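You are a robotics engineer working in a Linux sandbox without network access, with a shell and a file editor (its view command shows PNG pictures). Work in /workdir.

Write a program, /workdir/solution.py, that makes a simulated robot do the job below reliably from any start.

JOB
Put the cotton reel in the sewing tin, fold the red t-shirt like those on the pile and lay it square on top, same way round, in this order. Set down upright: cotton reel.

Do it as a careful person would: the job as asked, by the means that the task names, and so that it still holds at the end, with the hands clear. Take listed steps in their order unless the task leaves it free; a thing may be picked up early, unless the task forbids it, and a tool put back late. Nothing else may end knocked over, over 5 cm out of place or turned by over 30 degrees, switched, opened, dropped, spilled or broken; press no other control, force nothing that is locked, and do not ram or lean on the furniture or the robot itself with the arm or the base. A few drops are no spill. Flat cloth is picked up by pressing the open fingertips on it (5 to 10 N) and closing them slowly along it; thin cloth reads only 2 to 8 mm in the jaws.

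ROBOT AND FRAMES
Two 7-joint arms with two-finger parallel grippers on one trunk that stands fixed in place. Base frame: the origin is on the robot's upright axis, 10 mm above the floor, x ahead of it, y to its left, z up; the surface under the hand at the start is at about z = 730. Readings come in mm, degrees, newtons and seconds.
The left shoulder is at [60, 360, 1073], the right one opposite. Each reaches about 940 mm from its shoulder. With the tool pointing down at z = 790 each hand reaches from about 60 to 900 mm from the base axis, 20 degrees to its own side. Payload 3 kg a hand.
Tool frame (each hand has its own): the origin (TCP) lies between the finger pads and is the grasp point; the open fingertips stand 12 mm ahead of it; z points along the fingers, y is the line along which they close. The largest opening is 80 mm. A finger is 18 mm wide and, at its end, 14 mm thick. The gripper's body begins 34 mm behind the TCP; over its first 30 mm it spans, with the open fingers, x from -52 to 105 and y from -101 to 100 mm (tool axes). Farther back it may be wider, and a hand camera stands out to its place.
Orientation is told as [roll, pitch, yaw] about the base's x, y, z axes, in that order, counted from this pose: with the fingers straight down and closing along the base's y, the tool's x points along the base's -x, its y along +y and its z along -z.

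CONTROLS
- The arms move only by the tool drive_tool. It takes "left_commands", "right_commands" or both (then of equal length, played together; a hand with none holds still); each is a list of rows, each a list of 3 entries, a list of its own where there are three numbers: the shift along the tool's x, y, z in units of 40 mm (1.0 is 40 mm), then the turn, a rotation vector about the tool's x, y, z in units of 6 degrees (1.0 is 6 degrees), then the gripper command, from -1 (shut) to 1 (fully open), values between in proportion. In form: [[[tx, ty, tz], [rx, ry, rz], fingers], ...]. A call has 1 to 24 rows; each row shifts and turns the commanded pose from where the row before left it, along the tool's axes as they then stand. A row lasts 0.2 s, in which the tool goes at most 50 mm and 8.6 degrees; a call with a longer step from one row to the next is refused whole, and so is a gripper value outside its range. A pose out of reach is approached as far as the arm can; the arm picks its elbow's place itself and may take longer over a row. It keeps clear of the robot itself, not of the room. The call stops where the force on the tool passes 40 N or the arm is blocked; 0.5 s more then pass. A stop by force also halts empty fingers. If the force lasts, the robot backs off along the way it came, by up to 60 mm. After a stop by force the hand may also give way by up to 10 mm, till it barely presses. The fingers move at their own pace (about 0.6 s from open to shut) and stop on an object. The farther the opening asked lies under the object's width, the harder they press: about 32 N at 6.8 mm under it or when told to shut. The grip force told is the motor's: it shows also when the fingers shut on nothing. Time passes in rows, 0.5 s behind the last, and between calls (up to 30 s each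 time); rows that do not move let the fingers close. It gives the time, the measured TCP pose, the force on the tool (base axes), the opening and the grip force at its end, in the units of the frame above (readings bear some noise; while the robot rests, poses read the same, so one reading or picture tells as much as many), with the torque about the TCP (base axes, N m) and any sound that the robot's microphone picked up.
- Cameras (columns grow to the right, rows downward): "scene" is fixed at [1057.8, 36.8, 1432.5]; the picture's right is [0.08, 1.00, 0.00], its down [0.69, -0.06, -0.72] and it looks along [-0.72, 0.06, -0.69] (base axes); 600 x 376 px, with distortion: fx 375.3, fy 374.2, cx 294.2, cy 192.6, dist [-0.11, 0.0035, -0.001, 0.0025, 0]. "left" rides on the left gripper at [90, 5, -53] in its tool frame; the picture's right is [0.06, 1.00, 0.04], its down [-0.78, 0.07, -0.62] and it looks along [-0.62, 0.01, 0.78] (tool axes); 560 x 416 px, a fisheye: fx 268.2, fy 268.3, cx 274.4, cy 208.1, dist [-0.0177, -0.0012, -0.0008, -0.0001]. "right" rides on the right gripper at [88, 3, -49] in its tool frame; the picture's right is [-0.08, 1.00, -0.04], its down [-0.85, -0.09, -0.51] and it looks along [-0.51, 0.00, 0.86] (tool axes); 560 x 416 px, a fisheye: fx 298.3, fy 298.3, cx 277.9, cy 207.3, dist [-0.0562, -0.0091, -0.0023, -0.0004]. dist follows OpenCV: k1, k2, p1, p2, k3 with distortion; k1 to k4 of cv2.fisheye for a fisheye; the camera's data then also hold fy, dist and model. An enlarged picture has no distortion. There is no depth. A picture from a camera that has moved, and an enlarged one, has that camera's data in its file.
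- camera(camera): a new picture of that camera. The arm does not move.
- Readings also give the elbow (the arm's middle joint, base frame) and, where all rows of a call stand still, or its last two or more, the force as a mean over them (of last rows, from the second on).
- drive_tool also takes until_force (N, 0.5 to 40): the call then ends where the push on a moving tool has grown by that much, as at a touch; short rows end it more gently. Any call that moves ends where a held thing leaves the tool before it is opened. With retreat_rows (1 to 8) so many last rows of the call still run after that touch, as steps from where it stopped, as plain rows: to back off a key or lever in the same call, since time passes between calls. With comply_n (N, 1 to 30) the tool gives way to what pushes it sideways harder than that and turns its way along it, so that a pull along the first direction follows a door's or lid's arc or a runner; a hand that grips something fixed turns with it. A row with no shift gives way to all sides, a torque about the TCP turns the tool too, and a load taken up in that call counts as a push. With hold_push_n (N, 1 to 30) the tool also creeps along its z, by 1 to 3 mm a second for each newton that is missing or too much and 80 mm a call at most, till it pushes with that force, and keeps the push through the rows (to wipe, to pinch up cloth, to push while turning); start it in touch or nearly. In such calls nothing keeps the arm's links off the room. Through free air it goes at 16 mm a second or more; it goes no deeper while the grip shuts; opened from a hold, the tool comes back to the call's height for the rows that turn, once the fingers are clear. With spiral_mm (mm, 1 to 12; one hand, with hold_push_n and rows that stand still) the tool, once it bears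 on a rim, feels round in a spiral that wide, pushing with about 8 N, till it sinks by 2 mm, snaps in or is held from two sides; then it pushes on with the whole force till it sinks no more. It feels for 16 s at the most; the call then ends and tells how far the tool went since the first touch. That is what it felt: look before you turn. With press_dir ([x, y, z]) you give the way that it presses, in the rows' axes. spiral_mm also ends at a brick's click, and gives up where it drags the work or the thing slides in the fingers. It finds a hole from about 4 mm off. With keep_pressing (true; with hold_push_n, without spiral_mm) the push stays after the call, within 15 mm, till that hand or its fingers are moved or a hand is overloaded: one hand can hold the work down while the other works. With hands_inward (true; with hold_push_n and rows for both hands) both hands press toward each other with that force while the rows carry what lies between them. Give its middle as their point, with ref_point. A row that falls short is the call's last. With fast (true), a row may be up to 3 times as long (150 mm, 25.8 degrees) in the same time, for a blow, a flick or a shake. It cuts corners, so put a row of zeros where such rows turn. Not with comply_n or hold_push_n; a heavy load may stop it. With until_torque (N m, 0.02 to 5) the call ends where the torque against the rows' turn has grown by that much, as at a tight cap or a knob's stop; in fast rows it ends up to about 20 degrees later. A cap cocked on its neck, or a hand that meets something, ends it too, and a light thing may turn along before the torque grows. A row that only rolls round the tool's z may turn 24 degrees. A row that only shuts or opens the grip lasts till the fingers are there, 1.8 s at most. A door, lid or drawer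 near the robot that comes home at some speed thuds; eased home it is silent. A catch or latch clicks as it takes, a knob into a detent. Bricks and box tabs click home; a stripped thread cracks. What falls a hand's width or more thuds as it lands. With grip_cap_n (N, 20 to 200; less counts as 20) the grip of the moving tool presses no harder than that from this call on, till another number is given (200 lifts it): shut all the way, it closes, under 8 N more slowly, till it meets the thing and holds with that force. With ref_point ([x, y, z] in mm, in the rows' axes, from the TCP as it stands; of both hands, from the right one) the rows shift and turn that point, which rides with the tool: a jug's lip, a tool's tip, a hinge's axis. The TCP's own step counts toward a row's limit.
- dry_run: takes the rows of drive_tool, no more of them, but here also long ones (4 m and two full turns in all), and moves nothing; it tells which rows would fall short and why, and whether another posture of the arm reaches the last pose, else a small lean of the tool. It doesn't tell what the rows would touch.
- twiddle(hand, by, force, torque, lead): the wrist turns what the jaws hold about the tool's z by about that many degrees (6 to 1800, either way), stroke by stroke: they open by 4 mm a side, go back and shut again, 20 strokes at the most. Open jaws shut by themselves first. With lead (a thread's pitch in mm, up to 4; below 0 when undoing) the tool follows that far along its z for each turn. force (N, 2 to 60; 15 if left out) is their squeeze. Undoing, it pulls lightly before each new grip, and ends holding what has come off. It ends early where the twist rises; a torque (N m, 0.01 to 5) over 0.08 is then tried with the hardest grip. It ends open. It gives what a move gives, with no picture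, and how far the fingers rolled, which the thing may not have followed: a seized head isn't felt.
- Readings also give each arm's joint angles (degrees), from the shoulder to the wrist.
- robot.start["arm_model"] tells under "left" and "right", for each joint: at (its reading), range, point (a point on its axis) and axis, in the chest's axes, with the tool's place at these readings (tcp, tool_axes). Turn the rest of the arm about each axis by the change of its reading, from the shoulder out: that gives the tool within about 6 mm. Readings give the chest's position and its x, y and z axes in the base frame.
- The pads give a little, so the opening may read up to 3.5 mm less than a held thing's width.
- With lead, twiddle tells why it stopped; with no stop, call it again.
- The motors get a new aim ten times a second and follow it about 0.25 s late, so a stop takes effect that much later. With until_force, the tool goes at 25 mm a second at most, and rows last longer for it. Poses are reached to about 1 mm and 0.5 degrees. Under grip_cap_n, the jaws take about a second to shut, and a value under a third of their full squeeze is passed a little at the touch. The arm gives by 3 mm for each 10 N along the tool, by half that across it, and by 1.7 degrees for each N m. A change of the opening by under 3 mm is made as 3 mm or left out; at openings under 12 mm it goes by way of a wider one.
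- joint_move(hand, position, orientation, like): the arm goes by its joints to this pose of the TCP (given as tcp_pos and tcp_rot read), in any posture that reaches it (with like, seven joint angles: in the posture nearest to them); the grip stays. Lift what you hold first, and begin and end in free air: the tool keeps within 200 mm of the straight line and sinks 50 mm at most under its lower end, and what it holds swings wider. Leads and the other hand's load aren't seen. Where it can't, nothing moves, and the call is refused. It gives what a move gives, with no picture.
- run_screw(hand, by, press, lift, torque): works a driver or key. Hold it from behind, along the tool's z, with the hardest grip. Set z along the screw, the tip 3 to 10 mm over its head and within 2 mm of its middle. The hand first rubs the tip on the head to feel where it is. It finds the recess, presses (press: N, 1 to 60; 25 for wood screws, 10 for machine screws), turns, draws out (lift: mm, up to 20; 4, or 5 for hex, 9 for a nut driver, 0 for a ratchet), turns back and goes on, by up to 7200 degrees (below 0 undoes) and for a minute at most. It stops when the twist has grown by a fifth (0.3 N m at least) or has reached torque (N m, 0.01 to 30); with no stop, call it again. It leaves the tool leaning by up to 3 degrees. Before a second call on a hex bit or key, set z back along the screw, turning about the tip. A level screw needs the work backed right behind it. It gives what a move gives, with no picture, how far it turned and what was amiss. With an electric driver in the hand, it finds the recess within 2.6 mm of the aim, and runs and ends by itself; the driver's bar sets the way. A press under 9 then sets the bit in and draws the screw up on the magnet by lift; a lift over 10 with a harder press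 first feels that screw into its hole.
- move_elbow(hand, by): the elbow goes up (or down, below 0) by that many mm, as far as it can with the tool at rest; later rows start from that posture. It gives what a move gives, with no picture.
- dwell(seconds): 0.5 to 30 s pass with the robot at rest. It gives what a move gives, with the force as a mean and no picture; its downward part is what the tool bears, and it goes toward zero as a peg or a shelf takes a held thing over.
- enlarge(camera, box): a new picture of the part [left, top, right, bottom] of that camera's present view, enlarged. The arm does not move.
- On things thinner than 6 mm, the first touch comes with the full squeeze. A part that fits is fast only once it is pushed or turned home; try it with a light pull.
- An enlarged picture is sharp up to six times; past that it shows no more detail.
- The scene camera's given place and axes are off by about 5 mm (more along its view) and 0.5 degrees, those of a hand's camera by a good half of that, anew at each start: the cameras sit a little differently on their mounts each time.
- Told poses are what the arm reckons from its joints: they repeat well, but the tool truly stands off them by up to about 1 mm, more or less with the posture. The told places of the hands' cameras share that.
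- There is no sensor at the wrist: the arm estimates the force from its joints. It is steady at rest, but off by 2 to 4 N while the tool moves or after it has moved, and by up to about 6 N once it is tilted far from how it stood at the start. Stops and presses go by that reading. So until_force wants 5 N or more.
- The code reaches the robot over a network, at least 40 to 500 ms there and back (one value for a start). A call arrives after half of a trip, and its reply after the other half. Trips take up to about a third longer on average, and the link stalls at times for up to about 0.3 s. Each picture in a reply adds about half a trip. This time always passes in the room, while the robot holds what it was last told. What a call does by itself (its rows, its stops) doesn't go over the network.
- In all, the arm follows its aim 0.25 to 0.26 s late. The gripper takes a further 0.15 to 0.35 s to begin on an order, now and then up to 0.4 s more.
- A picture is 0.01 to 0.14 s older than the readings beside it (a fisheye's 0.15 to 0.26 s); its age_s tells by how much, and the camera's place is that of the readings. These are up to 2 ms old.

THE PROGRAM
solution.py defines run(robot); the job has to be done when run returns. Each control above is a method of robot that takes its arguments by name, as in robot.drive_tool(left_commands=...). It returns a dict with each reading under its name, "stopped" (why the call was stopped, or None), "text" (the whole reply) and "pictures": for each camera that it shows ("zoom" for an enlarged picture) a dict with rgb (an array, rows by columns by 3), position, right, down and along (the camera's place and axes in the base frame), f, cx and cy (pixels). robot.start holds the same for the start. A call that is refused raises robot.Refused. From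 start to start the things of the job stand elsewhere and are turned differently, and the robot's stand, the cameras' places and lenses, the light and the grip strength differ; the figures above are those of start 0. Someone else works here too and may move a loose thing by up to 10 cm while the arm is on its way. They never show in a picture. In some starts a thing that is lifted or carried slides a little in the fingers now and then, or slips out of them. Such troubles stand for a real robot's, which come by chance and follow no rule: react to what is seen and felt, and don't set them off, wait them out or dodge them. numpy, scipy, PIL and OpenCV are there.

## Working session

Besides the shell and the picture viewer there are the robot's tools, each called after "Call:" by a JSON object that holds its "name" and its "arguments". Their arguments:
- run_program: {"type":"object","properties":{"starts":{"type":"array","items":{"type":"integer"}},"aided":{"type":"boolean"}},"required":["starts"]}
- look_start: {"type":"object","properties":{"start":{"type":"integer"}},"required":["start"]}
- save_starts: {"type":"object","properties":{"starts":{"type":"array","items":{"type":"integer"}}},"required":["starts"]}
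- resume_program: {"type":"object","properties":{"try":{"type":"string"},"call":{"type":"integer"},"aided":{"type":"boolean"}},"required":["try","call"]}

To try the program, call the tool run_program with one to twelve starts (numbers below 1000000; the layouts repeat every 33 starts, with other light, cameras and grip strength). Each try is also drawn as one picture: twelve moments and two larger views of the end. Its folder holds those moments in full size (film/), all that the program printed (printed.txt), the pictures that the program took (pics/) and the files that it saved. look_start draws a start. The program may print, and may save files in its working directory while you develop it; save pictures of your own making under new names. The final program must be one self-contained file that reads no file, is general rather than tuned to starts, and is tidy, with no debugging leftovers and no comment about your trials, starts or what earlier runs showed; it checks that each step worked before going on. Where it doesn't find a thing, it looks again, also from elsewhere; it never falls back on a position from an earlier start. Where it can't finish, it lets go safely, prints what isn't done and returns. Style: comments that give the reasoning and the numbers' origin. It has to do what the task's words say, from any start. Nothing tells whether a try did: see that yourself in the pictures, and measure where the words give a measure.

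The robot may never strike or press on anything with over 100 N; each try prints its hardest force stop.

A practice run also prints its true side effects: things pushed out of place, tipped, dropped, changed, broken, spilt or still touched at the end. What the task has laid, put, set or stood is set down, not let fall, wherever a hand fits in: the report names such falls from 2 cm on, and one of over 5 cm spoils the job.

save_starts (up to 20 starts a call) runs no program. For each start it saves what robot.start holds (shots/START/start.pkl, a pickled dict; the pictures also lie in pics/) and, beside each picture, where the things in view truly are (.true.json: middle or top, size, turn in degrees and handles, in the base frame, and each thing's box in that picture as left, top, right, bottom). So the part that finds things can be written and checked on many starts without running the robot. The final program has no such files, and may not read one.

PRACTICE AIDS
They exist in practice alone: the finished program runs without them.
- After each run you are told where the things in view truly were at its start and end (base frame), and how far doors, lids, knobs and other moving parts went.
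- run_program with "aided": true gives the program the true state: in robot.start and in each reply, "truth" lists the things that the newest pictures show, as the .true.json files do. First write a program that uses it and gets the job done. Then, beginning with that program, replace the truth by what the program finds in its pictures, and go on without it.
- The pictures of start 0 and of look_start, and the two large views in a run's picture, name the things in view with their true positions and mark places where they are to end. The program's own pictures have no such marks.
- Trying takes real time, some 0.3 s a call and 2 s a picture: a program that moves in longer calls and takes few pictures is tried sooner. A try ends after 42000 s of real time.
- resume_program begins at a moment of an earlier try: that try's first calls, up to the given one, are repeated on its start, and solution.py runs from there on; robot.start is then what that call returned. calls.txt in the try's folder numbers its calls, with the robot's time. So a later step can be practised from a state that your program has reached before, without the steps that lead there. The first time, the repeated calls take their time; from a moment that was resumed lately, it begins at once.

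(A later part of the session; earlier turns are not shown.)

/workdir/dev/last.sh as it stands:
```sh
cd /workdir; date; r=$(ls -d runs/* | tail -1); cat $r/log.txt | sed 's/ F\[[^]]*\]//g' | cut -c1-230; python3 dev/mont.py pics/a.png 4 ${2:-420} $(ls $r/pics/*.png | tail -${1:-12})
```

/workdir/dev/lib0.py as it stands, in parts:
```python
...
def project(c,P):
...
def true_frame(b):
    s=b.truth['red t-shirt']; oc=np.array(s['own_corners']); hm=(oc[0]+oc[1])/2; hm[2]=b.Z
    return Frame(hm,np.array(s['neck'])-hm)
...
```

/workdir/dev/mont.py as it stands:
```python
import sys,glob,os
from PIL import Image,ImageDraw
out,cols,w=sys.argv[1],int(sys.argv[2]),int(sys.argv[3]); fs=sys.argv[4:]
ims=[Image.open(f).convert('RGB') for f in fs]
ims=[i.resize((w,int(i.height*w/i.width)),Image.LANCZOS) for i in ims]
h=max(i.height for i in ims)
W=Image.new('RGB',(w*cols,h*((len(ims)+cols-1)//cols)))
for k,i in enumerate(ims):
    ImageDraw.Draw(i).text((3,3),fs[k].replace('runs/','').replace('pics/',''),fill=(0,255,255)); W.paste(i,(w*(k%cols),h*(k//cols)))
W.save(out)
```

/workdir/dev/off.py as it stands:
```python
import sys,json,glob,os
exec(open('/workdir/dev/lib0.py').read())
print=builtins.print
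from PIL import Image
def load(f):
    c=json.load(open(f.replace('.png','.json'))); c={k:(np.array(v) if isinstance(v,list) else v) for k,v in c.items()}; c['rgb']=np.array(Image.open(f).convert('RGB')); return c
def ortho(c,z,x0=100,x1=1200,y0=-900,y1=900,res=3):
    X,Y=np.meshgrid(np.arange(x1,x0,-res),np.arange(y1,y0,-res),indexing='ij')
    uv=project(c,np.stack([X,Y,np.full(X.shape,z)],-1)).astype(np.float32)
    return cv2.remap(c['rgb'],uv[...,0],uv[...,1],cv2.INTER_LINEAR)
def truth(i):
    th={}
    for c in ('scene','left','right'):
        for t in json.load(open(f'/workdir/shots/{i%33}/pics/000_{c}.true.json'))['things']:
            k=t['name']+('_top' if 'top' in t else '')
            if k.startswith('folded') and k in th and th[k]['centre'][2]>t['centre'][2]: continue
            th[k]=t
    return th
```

```bash
cd /workdir; for s in 0 1 2 34; do echo == $s; cat runs/016_start$s/log.txt | sed 's/ F\[[^]]*\]//g' | cut -c1-220 | grep -v '^pre'; done; ls runs/016_start2/pics/*.png; python3 dev/mont.py pics/a.png 6 330 $(for s in 0 1 2 33 34 35; do ls runs/016_start$s/pics/*.png | sed -n 4,9p; done)
```

```text
== 0
tin t=9.8 R p[669.9, -137.0, 777.7] r[0.1, 0.0, 0.2] w30.0 g32.1 
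pinched t=21.8 R p[410.6, 85.0, 745.2] r[-0.4, 0.2, 0.6] w0.0 g0.7 L p[759.1, 11.6, 745.7] r[-0.7, -0.3, -23.0] w0.1 g0.2 
end t=25.2 L p[755.2, 278.8, 760.5] r[-23.1, 9.4, 23.3] w0.1 g0.1 R p[408.8, 194.7, 757.0] r[-25.4, 0.2, 0.6] w0.0 g0.2 
half own [[-7, -155, 2], [0, 182, 3], [386, 274, 3], [372, -269, 10]] neck [481.  -1.   2.] cor [[386, 274], [0, 182], [-7, -155], [372, -269]] top 16.0 {'lies_open': 1.0}
edges -163.47855627310156 -266.51670141537693
SHORT 74 None ['left hand out of reach, approached as far as the arm can: row 8 (row 8: the arm is stretched; short by 16.0 mm and 2.0 degrees)']
pinched t=32.0 R p[414.6, 94.7, 791.0] r[-2.7, -0.2, 1.6] w44.9 g0.1 L p[800.8, 38.3, 791.3] r[-4.0, 0.8, 5.5] w43.1 g0.2 
up own [[-7, -155, 2], [0, 182, 3], [386, 274, 3], [372, -269, 10]] neck [481.  -1.   2.] cor [[386, 274], [0, 182], [-7, -155], [372, -269]] top 16.0 {'lies_open': 1.0}
up t=40.7 L p[801.3, 57.7, 935.1] r[-4.2, 0.8, 5.6] w0.0 g22.5 R p[415.0, 45.0, 934.5] r[-2.6, -0.1, 1.5] w0.0 g15.7 
over own [[-7, -155, 2], [0, 182, 3], [386, 274, 3], [372, -269, 10]] neck [481.  -1.   2.] cor [[386, 274], [0, 182], [-7, -155], [372, -269]] top 15.0 {'lies_open': 1.0}
over t=44.2 L p[794.1, 251.0, 761.4] r[-28.9, 2.3, 4.8] w0.0 g22.3 R p[409.8, 239.6, 760.2] r[-27.7, -0.4, 1.6] w0.0 g15.9 
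SHORT 53 None ['right hand out of reach, approached as far as the arm can: row 3 (row 3: the arm is stretched; short by 6.0 mm and 0.0 degrees)']
flipped own [[-6, -156, 2], [0, 182, 2], [386, 274, 3], [374, -267, 10]] neck [480.   1.   2.] cor [[386, 274], [0, 182], [-6, -156], [374, -267]] top 16.0 {'lies_open': 1.0}
strip own [[1, -169, 2], [-1, 169, 2], [382, 271, 3], [384, -270, 10]] neck [484.   0.   2.] cor [[382, 271], [-1, 169], [1, -169], [384, -270]] top 16.0 {'lies_open': 1.0}
back 230
slid t=62.7 L p[426.9, 253.5, 745.0] r[0.1, 0.0, -89.6] w79.8 g0.0 
back own [[-127, -157, -89], [-126, 192, -59], [221, 219, 3], [170, -262, 10]] neck [255.   9.   2.] cor [[212, 228], [-135, 185], [-128, -173], [170, -262]] top 41.0 {'lies_open': 0.82}
pinched t=73.7 R p[530.1, 6.6, 745.2] r[-0.1, -0.1, 90.8] w3.2 g32.0 L p[569.3, 465.8, 745.0] r[0.1, 0.1, -89.1] w4.6 g4.5 
stretch [[508, 385, 306, 411], [404, 278, 193, 343]]
hang own [[-193, -181, 164], [-196, 170, 154], [-193, 231, 538], [-196, -242, 542]] neck [-129.   -5.  426.] cor [[-196, 242], [-196, 242], [-197, -250], [-194, -247]] top 555.0 {'lies_open': 0.24}
stretch [[413], [480]]
hang own [[126, -183, 99], [136, 168, 89], [124, 232, 474], [118, -243, 478]] neck [191.  -4. 366.] cor [[121, 242], [121, 242], [119, -252], [122, -248]] top 490.0 {'lies_open': 0.24}
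stretch [[392, 362, 266], [463, 434, 349]]
half own [[28, -143, -60], [37, 116, -60], [-107, 231, 240], [-110, -243, 246]] neck [-47.  -7. 122.] cor [[-107, 241], [-111, -251], [29, -152], [44, 118]] top 261.0 {'lies_open': 0.39}
stretch [[268, 317, 396, 456, 472], [352, 399, 470, 525, 539]]
laid own [[30, -130, -60], [38, 107, -60], [98, 231, 23], [100, -242, 29]] neck [74. -8.  2.] cor [[100, 242], [-102, 147], [-98, -166], [100, -250]] top 62.0 {'lies_open': 0.42}
end own [[30, -129, -60], [38, 107, -60], [89, 193, -61], [100, -212, -61]] neck [75. -8.  2.] cor [[98, 203], [-94, 156], [-107, -164], [103, -218]] top 55.0 {'lies_open': 0.4}
700.3631761074066
== 1
tin t=9.0 R p[671.7, -219.1, 790.3] r[0.0, -0.1, -0.1] w33.5 g21.0 
pinched t=22.2 R p[352.0, 60.2, 759.8] r[0.1, 0.0, 5.5] w2.9 g10.6 L p[706.3, 10.8, 758.9] r[0.0, -0.4, -18.8] w3.1 g6.0 
end t=26.7 L p[681.2, 279.0, 769.3] r[-22.7, 9.7, 27.7] w3.1 g6.1 R p[340.6, 164.4, 771.4] r[-24.8, 0.4, 5.8] w2.5 g9.8 
half own [[2, -35, 11], [0, 182, 2], [388, 274, 2], [372, 51, 11]] neck [479.  10.   2.] cor [[388, 274], [0, 182], [0, -95], [469, -94]] top 22.0 {'lies_open': 0.78}
edges -103.55244853722411 -106.60725402181325
pinched t=37.4 R p[350.1, 132.3, 761.3] r[-0.4, -0.2, 5.3] w2.5 g8.5 L p[765.9, 165.2, 761.0] r[-0.1, -0.3, 5.0] w3.2 g3.5 
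SHORT 5 None []
up own [[9, -182, 133], [35, -44, 2], [382, -38, 3], [381, -141, 54]] neck [ 478. -176.   78.] cor [[58, 19], [2, -198], [471, -204], [472, -140]] top 200.0 {'lies_open': 0.45}
up t=47.1 L p[775.9, 57.3, 950.2] r[-0.1, -0.5, 4.7] w2.2 g20.8 R p[360.4, 20.5, 949.3] r[0.0, -0.2, 5.4] w2.5 g8.1 
over own [[9, -58, 2], [35, -44, 2], [382, -38, 1], [371, -133, 26]] neck [ 485. -109.    5.] cor [[2, -8], [1, -162], [481, -163], [456, -11]] top 50.0 {'lies_open': 0.45}
over t=52.2 L p[757.2, 250.2, 774.3] r[-25.3, -0.4, 5.4] w2.0 g20.3 R p[342.9, 212.5, 774.1] r[-25.4, -0.1, 5.6] w2.5 g8.0 
flipped own [[9, -59, 2], [36, -44, 2], [382, -38, 1], [371, -135, 25]] neck [ 483. -115.    2.] cor [[3, 0], [1, -163], [479, -165], [451, -5]] top 49.0 {'lies_open': 0.45}
strip own [[6, 23, 2], [31, 40, 2], [376, 69, 1], [372, -28, 25]] neck [483.   0.   2.] cor [[-5, 82], [5, -82], [482, -50], [443, 108]] top 49.0 {'lies_open': 0.45}
back 85
slid t=72.5 L p[366.6, 129.5, 761.6] r[0.1, -0.1, -88.9] w79.9 g0.0 
back own [[-78, 23, 2], [-53, 40, 2], [293, 67, 1], [288, -30, 24]] neck [400.  -3.   2.] cor [[-89, 83], [-80, -81], [398, -52], [360, 103]] top 48.0 {'lies_open': 0.45}
SHORT 53 None ['right hand out of reach, approached as far as the arm can: row 13 (row 13: the arm is stretched; short by 6.0 mm and 0.0 degrees)']
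pinched t=86.2 R p[696.6, 97.1, 781.3] r[0.1, 0.1, 90.6] w1.8 g21.5 L p[658.0, 225.6, 782.5] r[0.7, 0.3, -89.3] w0.0 g16.1 
stretch [[658, 538, 453, 527], [526, 389, 282, 389]]
SHORT 212 stopped in row 16 (right hand): the held thing left the tool; the commanded pose is now the measured one []
hang own [[-427, -4, 2], [-402, 13, 2], [-113, -90, 10], [-198, -58, 47]] neck [-151. -117.   30.] cor [[-439, 57], [-429, -108], [-147, -155], [-115, 39]] top 68.0 {'lies_open': 0.34}
stretch [[428], [589]]
hang own [[-122, 403, -60], [-94, 416, -60], [174, 268, -52], [96, 313, -15]] neck [133. 247. -32.] cor [[-123, 465], [-140, 301], [131, 209], [194, 395]] top 6.0 {'lies_open': 0.34}
stretch [[408, 376, 276], [574, 555, 498]]
half own [[-122, 403, -60], [-94, 416, -60], [174, 268, -52], [96, 313, -15]] neck [133. 247. -32.] cor [[-123, 465], [-140, 301], [131, 209], [194, 395]] top 6.0 {'lies_open': 0.34}
stretch [[279, 331, 410, 471, 486], [496, 515, 557, 593, 604]]
SHORT 80 None ['left hand out of reach, approached as far as the arm can: row 12 (row 12: the arm would meet the other arm; short by 11.0 mm and 1.0 degrees)']
laid own [[-122, 403, -60], [-94, 416, -60], [174, 268, -52], [96, 313, -15]] neck [133. 247. -32.] cor [[-123, 465], [-140, 301], [131, 209], [194, 395]] top 6.0 {'lies_open': 0.34}
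end own [[-122, 403, -60], [-94, 416, -60], [174, 268, -52], [96, 313, -15]] neck [133. 247. -32.] cor [[-123, 465], [-140, 301], [131, 209], [194, 395]] top 6.0 {'lies_open': 0.34}
764.5189523696899
== 2
tin t=8.1 R p[765.8, -202.2, 774.2] r[-0.2, 0.1, 0.1] w34.2 g20.5 
pinched t=20.7 R p[381.3, 28.0, 748.7] r[0.2, -0.2, 15.2] w3.5 g16.3 L p[736.4, 39.4, 749.2] r[0.1, -0.1, -8.9] w2.5 g20.8 
SHORT 5 None []
end t=24.3 L p[663.6, 301.8, 758.5] r[-22.8, 9.7, 37.2] w2.5 g21.1 R p[352.7, 128.6, 758.5] r[-24.9, -0.1, 15.4] w3.5 g15.7 
half own [[2, -40, 15], [0, 182, 3], [387, 274, 3], [375, 48, 11]] neck [480.   1.   2.] cor [[387, 274], [0, 182], [-2, -95], [469, -100]] top 22.0 {'lies_open': 0.79}
edges -105.77763922723544 -108.06557995480765
pinched t=32.6 R p[362.6, 105.1, 750.5] r[0.3, -0.2, 15.5] w2.5 g9.7 L p[767.3, 213.3, 751.1] r[-0.2, -0.3, 15.9] w3.8 g21.0 
SHORT 6 None []
up own [[11, -178, 136], [53, -36, 2], [371, -50, 6], [380, -138, 58]] neck [ 481. -209.   92.] cor [[73, 1], [1, -197], [497, -225], [495, -202]] top 201.0 {'lies_open': 0.41}
up t=41.0 L p[794.6, 110.6, 939.1] r[-0.3, -0.5, 15.4] w3.5 g21.6 R p[391.7, -2.2, 939.3] r[0.1, 0.0, 15.4] w2.5 g10.2 
over own [[12, -54, 3], [55, -37, 2], [371, -49, 2], [378, -135, 16]] neck [ 479. -105.    2.] cor [[464, -1], [4, -2], [2, -153], [468, -207]] top 33.0 {'lies_open': 0.5}
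over t=44.5 L p[742.2, 298.5, 764.0] r[-25.4, 0.2, 16.4] w3.5 g21.2 R p[339.9, 187.1, 763.6] r[-24.7, -0.2, 15.4] w2.5 g9.9 
flipped own [[13, -57, 2], [55, -37, 2], [371, -49, 2], [379, -136, 16]] neck [ 482. -108.    2.] cor [[461, 3], [2, 0], [1, -155], [468, -207]] top 33.0 {'lies_open': 0.51}
strip own [[10, 21, 2], [50, 44, 2], [367, 52, 2], [380, -35, 16]] neck [481.  -0.   2.] cor [[453, 109], [-4, 77], [4, -77], [473, -101]] top 33.0 {'lies_open': 0.51}
back 135
slid t=62.7 L p[378.9, 115.5, 751.2] r[-0.1, 0.0, -78.1] w79.8 g0.1 
back own [[-103, 17, -28], [-82, 43, 1], [234, 51, 2], [246, -35, 16]] neck [351.  -1.   2.] cor [[329, 100], [-122, 71], [-127, -73], [340, -102]] top 32.0 {'lies_open': 0.49}
pinched t=75.3 R p[666.8, 88.1, 750.6] r[-0.3, -0.1, 102.1] w3.8 g21.1 L p[620.2, 252.0, 751.0] r[0.3, -0.1, -77.9] w3.0 g21.1 
stretch [[643, 509, 408, 477], [471, 336, 238, 359]]
SHORT 5 None []
hang own [[-209, 106, 82], [-174, -41, 93], [-161, -156, 366], [-168, 45, 384]] neck [-191.   -5.  551.] cor [[-195, 138], [-269, -77], [-161, -156], [-150, 136]] top 563.0 {'lies_open': 0.12}
stretch [[471], [621]]
hang own [[110, 113, 19], [149, -62, 27], [156, -150, 300], [150, 43, 322]] neck [123.  -5. 486.] cor [[167, 134], [84, 101], [119, -131], [156, -150]] top 500.0 {'lies_open': 0.11}
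stretch [[453, 421, 326], [608, 590, 539]]
half own [[96, 105, -20], [144, -49, -23], [-63, -151, 71], [-65, 65, 83]] neck [-101.   -3.  249.] cor [[124, 113], [-96, 149], [-102, -135], [124, -97]] top 262.0 {'lies_open': 0.35}
stretch [[333, 388, 469, 530, 545], [537, 556, 595, 630, 641]]
laid own [[96, 105, -22], [141, -47, -30], [-54, -117, -61], [-31, 81, 7]] neck [108.  -3.  32.] cor [[127, 113], [-82, 131], [-90, -123], [127, -95]] top 50.0 {'lies_open': 0.32}
end own [[96, 105, -22], [140, -46, -30], [-54, -117, -61], [-31, 81, 7]] neck [109.  -4.  34.] cor [[122, 118], [-91, 118], [-86, -129], [126, -94]] top 51.0 {'lies_open': 0.32}
923.4493098258972
== 34
tin t=9.7 R p[673.6, -219.8, 788.8] r[0.1, -0.2, 0.0] w33.4 g36.0 
pinched t=23.1 R p[352.2, 60.4, 759.4] r[-0.1, 0.3, 5.2] w2.9 g25.6 L p[706.5, 10.3, 759.7] r[0.0, -0.2, -18.9] w3.1 g26.0 
SHORT 6 None []
end t=27.0 L p[679.5, 281.4, 768.4] r[-22.9, 9.9, 27.3] w3.0 g24.5 R p[341.3, 164.1, 770.2] r[-25.0, 0.2, 5.0] w2.9 g25.1 
half own [[5, -23, 11], [0, 182, 2], [387, 274, 1], [372, 70, 13]] neck [476.  23.   2.] cor [[387, 274], [0, 182], [0, -79], [470, -73]] top 25.0 {'lies_open': 0.74}
edges -97.73139155074499 -96.79324937725707
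pinched t=37.5 R p[351.1, 138.7, 761.0] r[0.0, 0.1, 5.8] w0.0 g24.9 L p[768.0, 178.6, 762.1] r[-0.3, -0.2, 5.8] w0.0 g27.9 
SHORT 6 None []
up own [[5, -26, 11], [-1, 182, 2], [387, 274, 1], [375, 66, 13]] neck [477.  17.   2.] cor [[387, 274], [-1, 182], [0, -83], [464, -83]] top 21.0 {'lies_open': 0.75}
up t=42.4 L p[782.6, 7.2, 939.1] r[-0.2, 0.0, 5.8] w0.0 g28.6 R p[366.5, -35.1, 942.5] r[-0.1, 0.3, 5.8] w0.0 g24.7 
over own [[5, -26, 11], [-1, 182, 2], [387, 274, 1], [375, 66, 13]] neck [477.  17.   2.] cor [[387, 274], [-1, 182], [0, -83], [464, -83]] top 21.0 {'lies_open': 0.75}
over t=47.2 L p[762.4, 253.3, 776.0] r[-25.0, 0.0, 5.5] w0.0 g28.3 R p[344.7, 213.8, 774.5] r[-25.0, 0.2, 5.4] w0.0 g25.2 
flipped own [[5, -26, 11], [-1, 182, 2], [387, 274, 1], [375, 66, 13]] neck [477.  17.   2.] cor [[387, 274], [-1, 182], [0, -83], [464, -83]] top 21.0 {'lies_open': 0.75}
strip own [[10, -75, 11], [-10, 132, 2], [371, 250, 1], [373, 42, 13]] neck [479.   0.   2.] cor [[371, 250], [-10, 132], [10, -132], [473, -101]] top 21.0 {'lies_open': 0.75}
back 175
slid t=68.6 L p[356.2, 261.2, 760.0] r[0.1, -0.2, -88.4] w80.0 g0.1 
back own [[-110, -67, -57], [-106, 151, -45], [210, 247, 2], [203, 39, 13]] neck [311.   1.   2.] cor [[210, 247], [-106, 151], [-101, -125], [306, -101]] top 25.0 {'lies_open': 0.66}
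pinched t=82.5 R p[597.3, 185.4, 761.4] r[-0.3, -0.1, 89.9] w4.0 g3.8 L p[491.5, 498.3, 760.0] r[0.5, 0.0, -90.0] w3.3 g36.5 
stretch [[614, 512, 453, 540], [412, 298, 226, 375]]
hang own [[-243, -50, 102], [-191, 190, 163], [-191, 175, 536], [-205, -183, 407]] neck [-158.  -89.  502.] cor [[-201, 186], [-208, -183], [-181, -176], [-183, 181]] top 551.0 {'lies_open': 0.14}
stretch [[447], [516]]
hang own [[44, -55, 41], [149, 182, 98], [123, 175, 472], [111, -181, 342]] neck [156. -88. 438.] cor [[123, 180], [70, -132], [125, -183], [149, 182]] top 485.0 {'lies_open': 0.15}
stretch [[427, 397, 302], [500, 479, 412]]
half own [[70, -55, 2], [53, 118, -60], [-108, 175, 238], [-123, -193, 115]] neck [-73. -91. 200.] cor [[86, 109], [-110, 181], [-124, -194], [100, -77]] top 256.0 {'lies_open': 0.35}
stretch [[305, 353, 429, 488, 502], [409, 432, 479, 520, 532]]
laid own [[70, -54, 2], [55, 117, -60], [95, 175, 20], [8, -177, -57]] neck [ 80. -89.  22.] cor [[100, 177], [-88, 132], [-69, -157], [96, -179]] top 58.0 {'lies_open': 0.35}
end own [[70, -55, 2], [55, 117, -60], [85, 117, -54], [-3, -175, -61]] neck [ 81. -84.  22.] cor [[104, 121], [-89, 130], [-90, -128], [84, -164]] top 57.0 {'lies_open': 0.35}
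908.0234470367432
runs/016_start2/pics/000_left.png
runs/016_start2/pics/000_right.png
runs/016_start2/pics/000_scene.png
runs/016_start2/pics/015_scene.png
runs/016_start2/pics/019_left.png
runs/016_start2/pics/020_right.png
runs/016_start2/pics/024_scene.png
runs/016_start2/pics/026_scene.png
runs/016_start2/pics/032_left.png
runs/016_start2/pics/039_scene.png
runs/016_start2/pics/044_left.png
runs/016_start2/pics/045_right.png
runs/016_start2/pics/049_scene.png
runs/016_start2/pics/051_scene.png
runs/016_start2/pics/053_zoom.png
runs/016_start2/pics/056_left.png
runs/016_start2/pics/061_right.png
runs/016_start2/pics/062_zoom.png
```

View /workdir/pics/a.png

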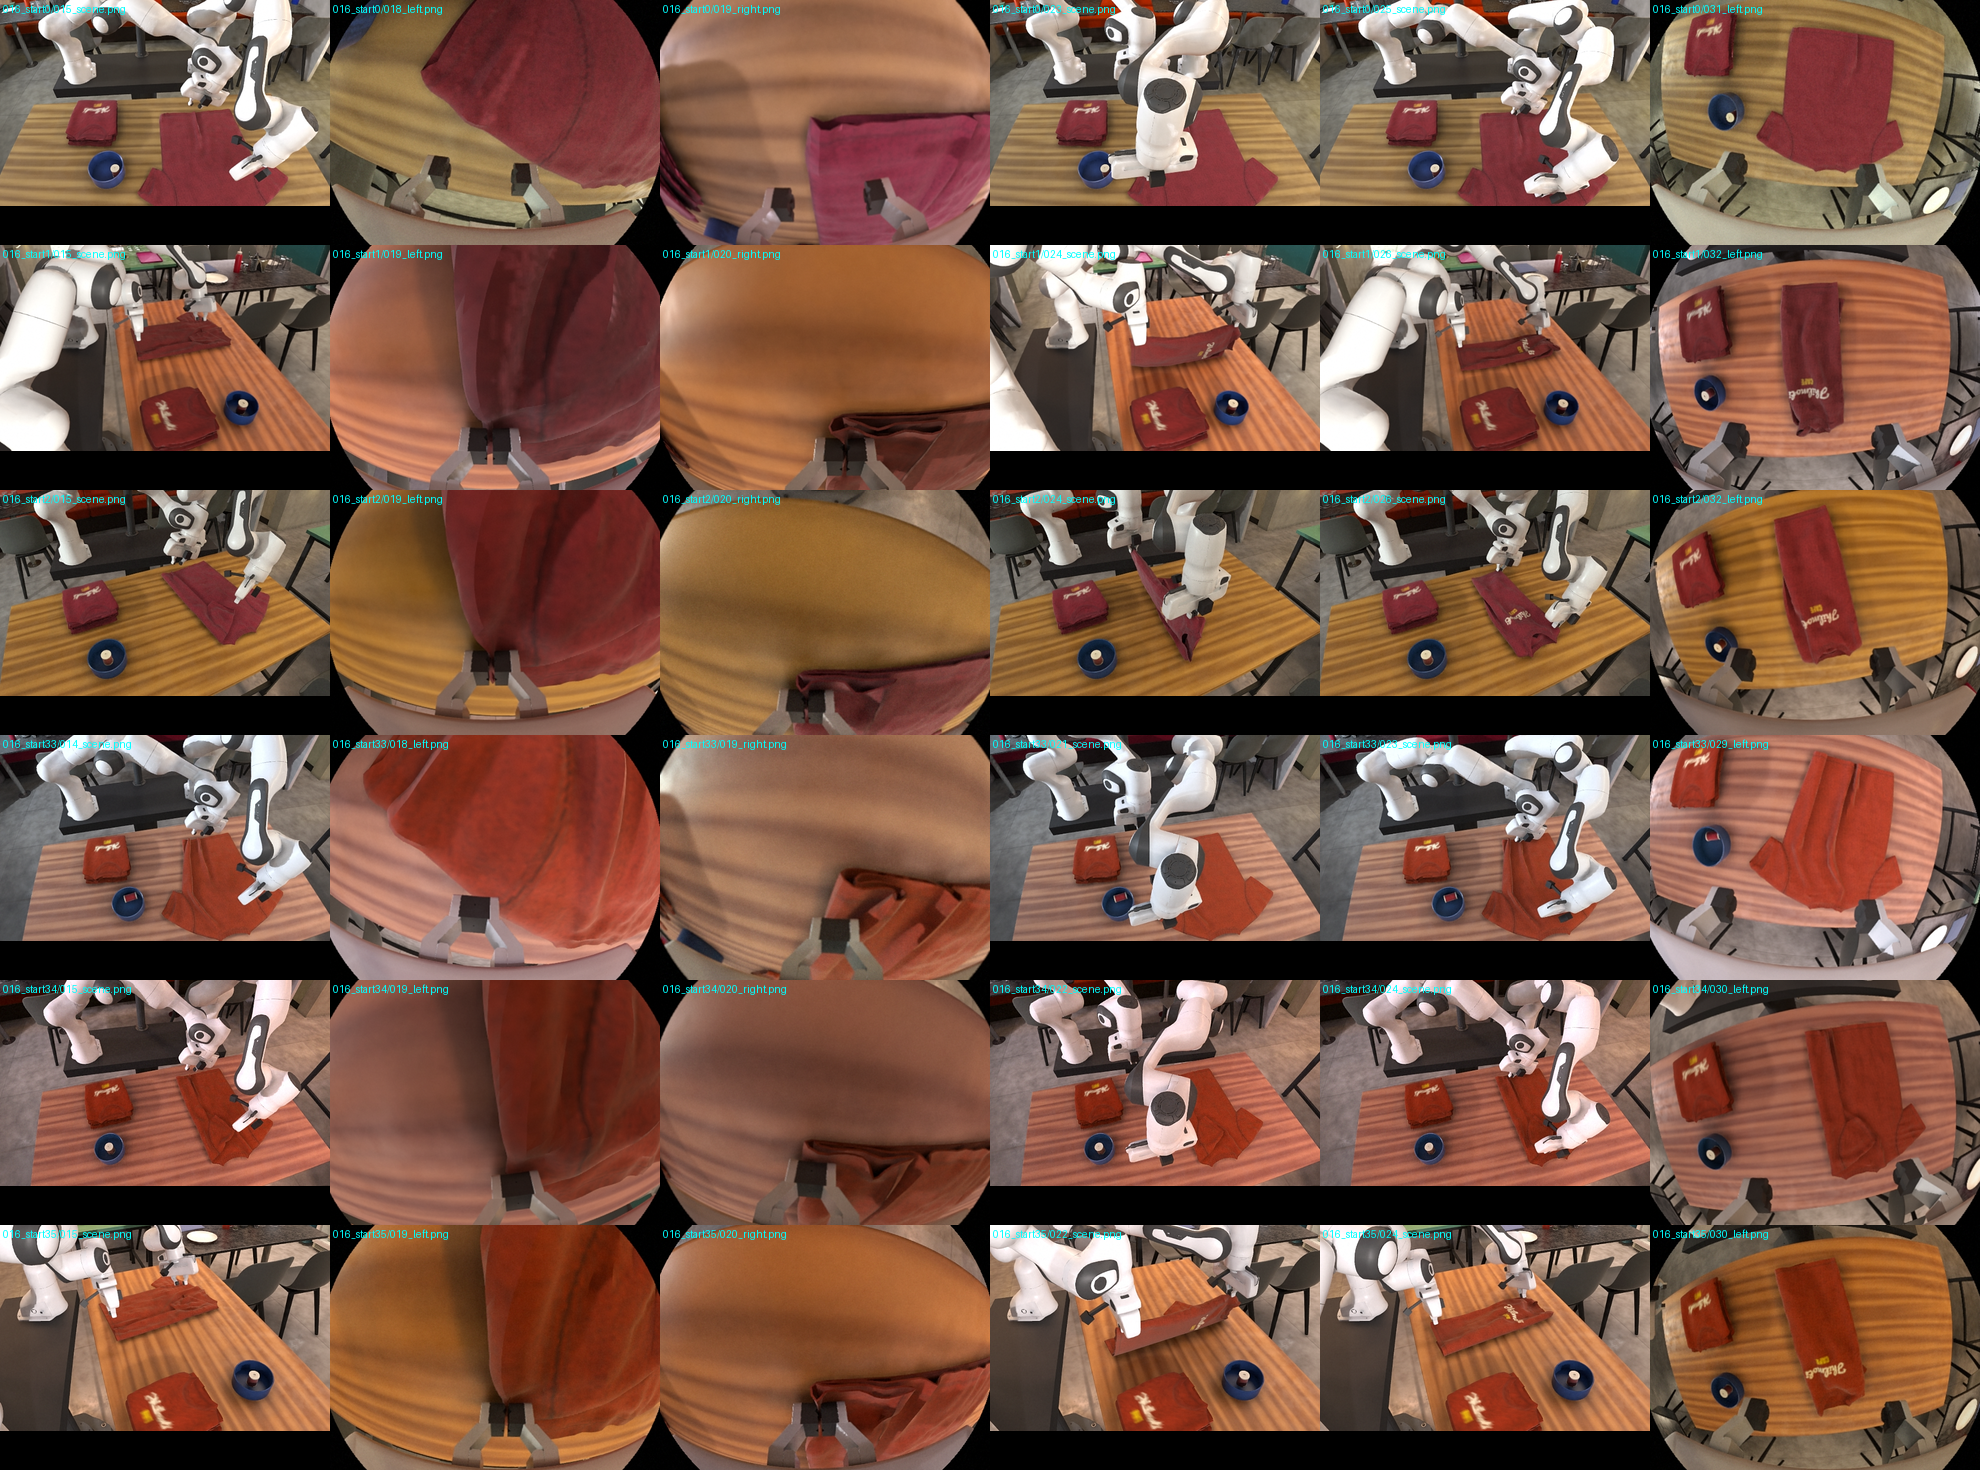

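```bash
cd /workdir; for s in 33 35; do echo == $s; cat runs/016_start$s/log.txt | cut -c1-220 | head -16; done; head -4 runs/016_start0/log.txt; r=runs/016_start2; python3 dev/mont.py pics/a.png 4 480 $r/pics/032_left.png runs/016_start35/pics/030_left.png $r/pics/0{44,49,51,53,56,61}_*.png
```

```text
== 33
tin t=8.7 R p[670.9, -135.5, 776.2] r[0.1, -0.1, -0.1] F[0.1, -0.8, 1.4] w29.9 g20.8 
pre t=16.5 R p[409.1, 68.6, 747.0] r[-0.4, 0.4, 1.2] F[1.0, -1.3, 0.7] w36.7 g0.0 L p[751.5, -5.2, 749.6] r[-0.2, -0.2, -23.2] F[-1.4, 0.7, 4.7] w37.1 g0.1 
pinched t=20.3 R p[409.2, 86.5, 745.0] r[-0.2, 0.1, 1.2] F[1.9, -4.3, 7.2] w3.2 g21.2 L p[759.5, 11.5, 745.8] r[-0.9, -0.2, -23.1] F[-0.9, -1.1, 6.9] w0.4 g0.0 
end t=23.9 L p[754.1, 279.4, 759.4] r[-23.2, 9.2, 23.2] F[0.1, -3.1, 0.6] w0.4 g0.0 R p[407.0, 192.2, 755.6] r[-25.2, 0.6, 1.0] F[0.8, -1.7, 0.4] w3.2 g20.7 
half own [[0, -45, 13], [0, 182, 2], [388, 274, 2], [344, -251, 10]] neck [479.  -2.   2.] cor [[377, 280], [0, 182], [-7, -77], [492, -62]] top 25.0 {'lies_open': 0.92}
edges -108.53949692603278 -257.40332252443204
SHORT 90 None ['left hand out of reach, approached as far as the arm can: row 8 (row 8: the arm would meet the other arm; short by 37.0 mm and 4.0 degrees)']
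pre t=29.4 R p[413.2, 143.7, 800.7] r[-2.7, -0.1, 1.7] F[0.8, 0.2, -0.1] w42.1 g0.2 L p[798.0, 66.8, 802.5] r[-5.5, 1.3, 6.5] F[0.4, 0.6, -0.4] w42.1 g0.0 
pinched t=33.4 R p[413.3, 164.0, 767.4] r[-2.6, 0.0, 1.7] F[0.7, -1.8, 1.0] w0.0 g14.7 L p[797.5, 86.0, 764.9] r[-5.5, 1.4, 6.5] F[-0.2, -1.4, 0.1] w0.0 g15.1 
SHORT 27 None ['left hand out of reach, approached as far as the arm can: row 13 (row 13: the arm is stretched; short by 5.0 mm and 0.0 degrees)']
up own [[0, -45, 13], [0, 182, 2], [388, 274, 2], [344, -251, 10]] neck [479.  -2.   2.] cor [[377, 280], [0, 182], [-7, -77], [492, -62]] top 25.0 {'lies_open': 0.92}
up t=37.0 L p[797.5, 21.8, 912.8] r[-5.6, 1.4, 6.6] F[1.0, -0.2, -0.4] w0.0 g15.7 R p[417.0, 7.5, 916.7] r[-2.8, 0.1, 1.6] F[0.6, -0.7, -0.7] w0.0 g14.9 
over own [[0, -45, 13], [0, 182, 2], [388, 274, 2], [344, -251, 10]] neck [479.  -2.   2.] cor [[377, 280], [0, 182], [-7, -77], [492, -62]] top 25.0 {'lies_open': 0.92}
over t=41.0 L p[792.9, 250.0, 760.6] r[-30.4, 3.4, 5.3] F[-0.9, -1.6, -0.4] w0.0 g15.0 R p[411.5, 240.3, 760.0] r[-27.5, -0.1, 1.7] F[0.6, -2.3, -0.5] w0.0 g14.3 
SHORT 54 None ['right hand out of reach, approached as far as the arm can: row 3 (row 3: the arm is stretched; short by 7.0 mm and 0.0 degrees)']
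flipped own [[-13, -62, 5], [4, 188, 2], [387, 274, 2], [341, -245, 10]] neck [475.   9.   2.] cor [[4, 188], [-16, -69], [341, -245], [498, 61]] top 24.0 {'lies_open': 0.91}
== 35
tin t=8.2 R p[765.5, -201.9, 774.5] r[0.1, 0.1, 0.1] F[1.0, 1.3, 1.1] w34.2 g34.7 
pre t=16.6 R p[384.2, 10.1, 750.9] r[0.3, 0.2, 15.2] F[0.1, 0.3, 0.2] w37.2 g0.0 L p[731.9, 23.1, 751.2] r[0.1, 0.0, -8.7] F[-1.2, -0.1, 0.8] w37.0 g0.0 
pinched t=20.3 R p[380.3, 27.2, 749.0] r[0.0, 0.3, 15.1] F[0.7, -2.0, 8.4] w2.9 g16.9 L p[736.4, 39.7, 749.0] r[0.2, -0.2, -8.7] F[-1.4, -2.8, 5.2] w3.0 g6.5 
SHORT 4 None []
end t=23.7 L p[664.9, 301.2, 759.3] r[-23.1, 10.0, 37.5] F[-0.5, -0.6, 0.9] w2.9 g7.3 R p[351.0, 128.8, 760.5] r[-24.8, -0.3, 15.1] F[0.1, 1.2, -0.4] w2.9 g17.0 
half own [[6, -32, 14], [0, 182, 2], [386, 274, 2], [377, 50, 8]] neck [479.  12.   2.] cor [[386, 274], [0, 182], [1, -93], [469, -92]] top 23.0 {'lies_open': 0.77}
edges -102.18411950802617 -106.82062376686392
pre t=27.9 R p[369.4, 80.3, 753.4] r[0.2, 0.0, 15.5] F[-0.5, 1.4, 0.6] w42.2 g0.0 L p[772.5, 186.7, 753.6] r[0.2, 0.0, 15.1] F[-1.1, -1.1, 0.7] w43.9 g0.0 
pinched t=32.6 R p[363.9, 102.1, 751.0] r[0.3, -0.2, 15.5] F[-0.5, -1.2, 7.5] w2.2 g35.2 L p[767.4, 207.2, 750.9] r[0.3, 0.0, 15.2] F[0.9, -2.6, 6.6] w2.4 g9.8 
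SHORT 18 None ['left hand out of reach, approached as far as the arm can: row 13 (row 13: the arm is stretched; short by 15.0 mm and 0.0 degrees)']
up own [[2, -224, 137], [-8, -84, 4], [377, 14, 3], [372, -190, 36]] neck [ 477. -221.   67.] cor [[377, 14], [-8, -84], [2, -251], [488, -246]] top 193.0 {'lies_open': 0.52}
up t=35.9 L p[806.7, 61.0, 920.7] r[0.3, 0.1, 15.2] F[0.7, -0.1, -0.6] w2.3 g10.2 R p[408.5, -61.8, 931.3] r[0.1, 0.0, 15.5] F[-0.1, 0.9, 0.3] w2.2 g35.5 
over own [[6, -52, 3], [-5, -88, 3], [376, 14, 2], [382, -87, 15]] neck [ 476. -119.    5.] cor [[456, -6], [2, -1], [-2, -179], [496, -159]] top 36.0 {'lies_open': 0.48}
over t=40.0 L p[744.9, 290.2, 763.9] r[-24.7, 0.1, 15.3] F[0.2, -0.4, 0.5] w2.2 g9.4 R p[342.3, 180.7, 764.4] r[-24.3, 0.0, 15.5] F[-0.3, 0.3, -1.6] w2.2 g34.5 
flipped own [[8, -54, 2], [-5, -89, 2], [376, 14, 2], [382, -88, 14]] neck [ 476. -120.    2.] cor [[452, -5], [3, 2], [-2, -180], [497, -160]] top 36.0 {'lies_open': 0.49}
strip own [[5, 36, 2], [-6, 0, 2], [368, 128, 2], [381, 26, 14]] neck [476.   0.   2.] cor [[445, 114], [-3, 91], [3, -91], [500, -39]] top 36.0 {'lies_open': 0.49}
tin t=9.8 R p[669.9, -137.0, 777.7] r[0.1, 0.0, 0.2] F[-0.1, -0.1, 0.1] w30.0 g32.1 
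pre t=18.1 R p[410.6, 67.7, 746.6] r[-0.1, 0.4, 0.6] F[0.1, -0.7, 0.7] w37.0 g0.2 L p[752.0, -5.2, 748.8] r[-0.4, -0.3, -23.1] F[1.4, 0.7, 3.7] w37.0 g0.0 
pinched t=21.8 R p[410.6, 85.0, 745.2] r[-0.4, 0.2, 0.6] F[0.8, -3.8, 6.9] w0.0 g0.7 L p[759.1, 11.6, 745.7] r[-0.7, -0.3, -23.0] F[-0.5, -0.1, 7.2] w0.1 g0.2 
end t=25.2 L p[755.2, 278.8, 760.5] r[-23.1, 9.4, 23.3] F[-1.8, -0.5, -0.2] w0.1 g0.1 R p[408.8, 194.7, 757.0] r[-25.4, 0.2, 0.6] F[1.0, -2.7, -0.2] w0.0 g0.2 
```

View /workdir/pics/a.png

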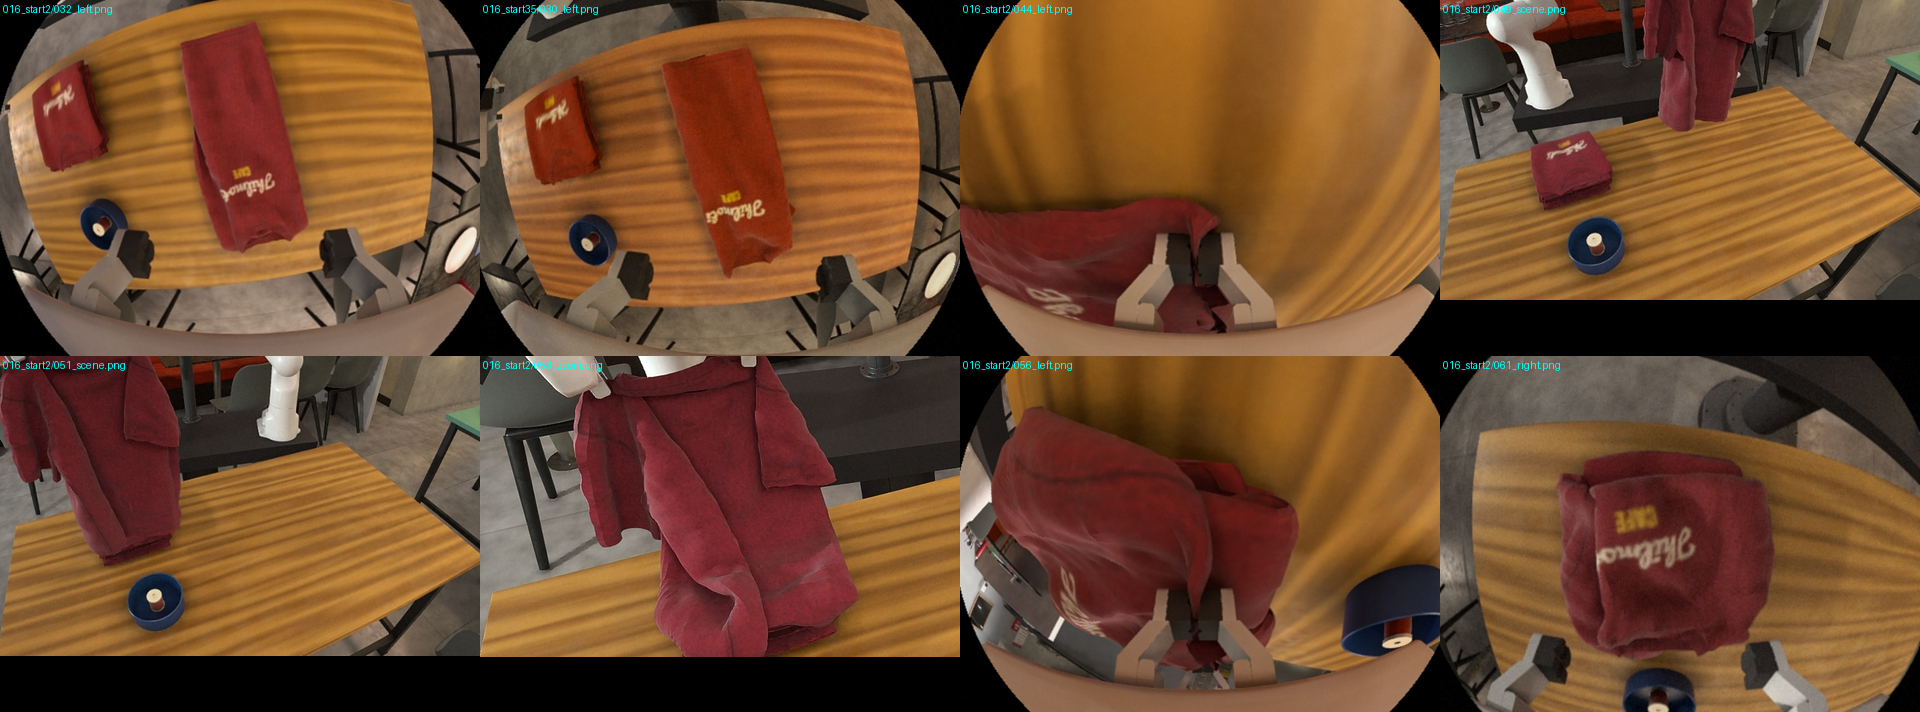

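```bash
cd /workdir; cat > /tmp/t.py <<'E'
exec(open('dev/off.py').read())
class B: pass
rows=[]
tiles=[]
for i in range(40):
    b=B(); b.truth={}
    for c in ('scene','left','right'):
        for t in json.load(open(f'/workdir/shots/{i}/pics/000_{c}.true.json'))['things']: b.truth[t['name']]=t
    b.Z=b.truth['red t-shirt']['own_corners'][1][2]-2
    F=true_frame(b)
    for cn in ('left','right'):
        c=load(f'shots/{i}/pics/000_{cn}.png')
        im=cv2.GaussianBlur(c['rgb'].astype(np.float32),(0,0),1.0)+4
        def samp(P):
            uv=project(c,P); ok=(uv[:,0]>60)&(uv[:,0]<500)&(uv[:,1]>10)&(uv[:,1]<250); uv=uv[ok].astype(int); return im[uv[:,1],uv[:,0]]
        A,C=np.meshgrid(np.arange(90,440,10),np.arange(-140,160,10)); S=samp(np.array([F(a,c_) for a,c_ in zip(A.ravel(),C.ravel())]))
        A,C=np.meshgrid(np.arange(0,260,6),np.r_[np.arange(205,330,6),-210,-200]); T=samp(np.array([F(a,c_) for a,c_ in zip(A.ravel(),C.ravel())]))
        if len(S)<20 or len(T)<20: continue
        f=lambda x:np.log(x[:,0]/x[:,1]); g=lambda x:np.log(x[:,2]/x[:,1])
        if i%2==0 or i>30: print(i,cn[0],'S',np.median(S,0).astype(int),np.percentile(f(S),[3,50,97]).round(2),np.median(g(S)).round(2),'T',np.median(T,0).astype(int),np.percentile(f(T),[3,50,95]).round(2),np.median(g(T)).round(2))
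        rows.append((np.percentile(f(S),3),np.percentile(f(T),95),np.median(f(S)),np.median(f(T))))
r=np.array(rows); print(r.min(0),r.max(0),np.sort(r[:,0]-r[:,1])[:8])
E
python3 /tmp/t.py
```

```text
0 l S [136  56  59] [0.75 0.89 0.96] 0.06 T [168 134  84] [0.2  0.22 0.27] -0.47
0 r S [170  65  87] [0.84 0.95 1.  ] 0.29 T [206 147 108] [0.32 0.34 0.37] -0.31
2 l S [135  45  41] [0.99 1.09 1.13] -0.1 T [171 113  45] [0.34 0.42 0.46] -0.91
2 r S [130  56  54] [0.73 0.83 0.9 ] -0.05 T [170 121  62] [0.26 0.35 0.39] -0.64
4 l S [121  54  29] [0.73 0.8  0.84] -0.63 T [137 106  28] [0.19 0.25 0.28] -1.32
4 r S [135  58  38] [0.76 0.84 0.9 ] -0.43 T [154 109  31] [0.31 0.34 0.38] -1.22
6 l S [104  43  39] [0.78 0.87 0.91] -0.09 T [120  78  50] [0.37 0.43 0.47] -0.44
8 l S [125  52  42] [0.81 0.87 0.9 ] -0.2 T [139 101  71] [0.29 0.32 0.36] -0.35
8 r S [175  72  43] [0.76 0.89 0.94] -0.52 T [188 126  67] [0.35 0.4  0.44] -0.63
10 l S [116  45  38] [0.82 0.94 1.01] -0.17 T [153 104  67] [0.33 0.38 0.42] -0.44
10 r S [111  50  34] [0.67 0.79 0.88] -0.39 T [144 101  54] [0.31 0.34 0.37] -0.59
12 l S [146  47  63] [1.05 1.13 1.17] 0.29 T [148 110  65] [0.27 0.3  0.32] -0.52
12 r S [138  61  79] [0.68 0.81 0.93] 0.26 T [139 130  71] [0.06 0.08 0.13] -0.6
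14 l S [141  40  53] [1.14 1.25 1.34] 0.28 T [165 108  80] [0.37 0.43 0.47] -0.31
14 r S [121  49  49] [0.78 0.89 0.99] -0.0 T [148 110  70] [0.27 0.29 0.32] -0.43
16 l S [142  50  30] [0.93 1.03 1.07] -0.49 T [173 121  39] [0.3  0.36 0.41] -1.16
16 r S [145  54  44] [0.89 0.98 1.05] -0.2 T [171 112  44] [0.39 0.43 0.47] -0.94
18 l S [103  45  42] [0.73 0.82 0.86] -0.07 T [117  86  73] [0.24 0.31 0.34] -0.17
18 r S [122  57  59] [0.65 0.75 0.81] 0.03 T [138  99  84] [0.32 0.34 0.37] -0.15
20 l S [100  42  32] [0.77 0.87 0.9 ] -0.27 T [125 101  57] [0.17 0.2  0.23] -0.59
22 l S [155  70  45] [0.65 0.79 0.85] -0.44 T [181 129  86] [0.3  0.33 0.39] -0.43
22 r S [160  67  46] [0.73 0.87 0.93] -0.36 T [162 104  65] [0.39 0.45 0.49] -0.43
24 l S [124  54  52] [0.71 0.83 0.89] -0.04 T [146 118  64] [0.19 0.21 0.25] -0.63
24 r S [132  63  65] [0.62 0.73 0.79] 0.02 T [152 128  75] [0.15 0.17 0.2 ] -0.53
26 l S [152  53  50] [0.98 1.05 1.12] -0.05 T [158 119  76] [0.25 0.28 0.33] -0.45
26 r S [120  54  48] [0.7  0.79 0.86] -0.12 T [118  95  62] [0.19 0.22 0.24] -0.43
28 l S [172  56  65] [1.   1.13 1.19] 0.15 T [162 120  62] [0.27 0.3  0.35] -0.67
28 r S [164  57  74] [0.89 1.05 1.16] 0.25 T [142  99  52] [0.33 0.37 0.42] -0.6
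30 l S [116  47  51] [0.82 0.91 0.97] 0.09 T [133  97  41] [0.24 0.31 0.35] -0.87
30 r S [139  55  51] [0.81 0.92 0.99] -0.07 T [155 109  36] [0.32 0.35 0.38] -1.09
31 l S [140  40  32] [1.15 1.24 1.28] -0.23 T [179 110  52] [0.44 0.48 0.5 ] -0.75
31 r S [117  42  43] [0.9  1.01 1.1 ] 0.02 T [148  99  58] [0.37 0.4  0.43] -0.5
32 l S [116  39  45] [1.01 1.08 1.13] 0.15 T [124  95  64] [0.24 0.27 0.3 ] -0.4
32 r S [154  64  65] [0.76 0.87 0.93] 0.01 T [151 123  78] [0.19 0.21 0.24] -0.44
33 l S [190  72  50] [0.84 0.97 1.02] -0.35 T [220 148 125] [0.37 0.4  0.44] -0.17
33 r S [165  69  44] [0.76 0.86 0.92] -0.45 T [170 122  94] [0.29 0.33 0.38] -0.27
34 l S [125  44  27] [0.97 1.05 1.09] -0.49 T [153  93  75] [0.44 0.5  0.54] -0.22
34 r S [127  51  31] [0.8  0.9  0.95] -0.5 T [142  89  69] [0.43 0.46 0.49] -0.26
35 l S [160  54  22] [0.96 1.07 1.12] -0.89 T [198 119  55] [0.42 0.51 0.57] -0.78
35 r S [171  61  38] [0.91 1.03 1.1 ] -0.47 T [197 115  64] [0.49 0.53 0.57] -0.58
36 l S [160  59  48] [0.9  0.99 1.06] -0.21 T [179 123  60] [0.35 0.38 0.42] -0.72
36 r S [171  85  65] [0.63 0.7  0.75] -0.27 T [179 138  67] [0.23 0.26 0.28] -0.73
37 l S [159  64  46] [0.78 0.9  0.96] -0.34 T [181 123  95] [0.34 0.39 0.44] -0.26
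37 r S [150  68  44] [0.66 0.77 0.83] -0.43 T [162 118  94] [0.03 0.32 0.39] -0.24
38 l S [145  69  46] [0.68 0.73 0.77] -0.41 T [177 122  85] [0.33 0.37 0.42] -0.37
38 r S [151  77  51] [0.57 0.67 0.75] -0.41 T [171 110  69] [0.39 0.44 0.49] -0.45
39 l S [142  61  50] [0.72 0.83 0.87] -0.2 T [190 146  62] [0.23 0.26 0.32] -0.89
39 r S [149  71  64] [0.62 0.72 0.83] -0.11 T [196 157  69] [0.18 0.22 0.27] -0.79
[0.5425027  0.12684771 0.61689186 0.07997672] [1.1542119  0.9933032  1.2494073  0.78787446] [-0.2499795  -0.07940513  0.02315193  0.08064467  0.13501185  0.19215602
  0.19270879  0.19289213]
```

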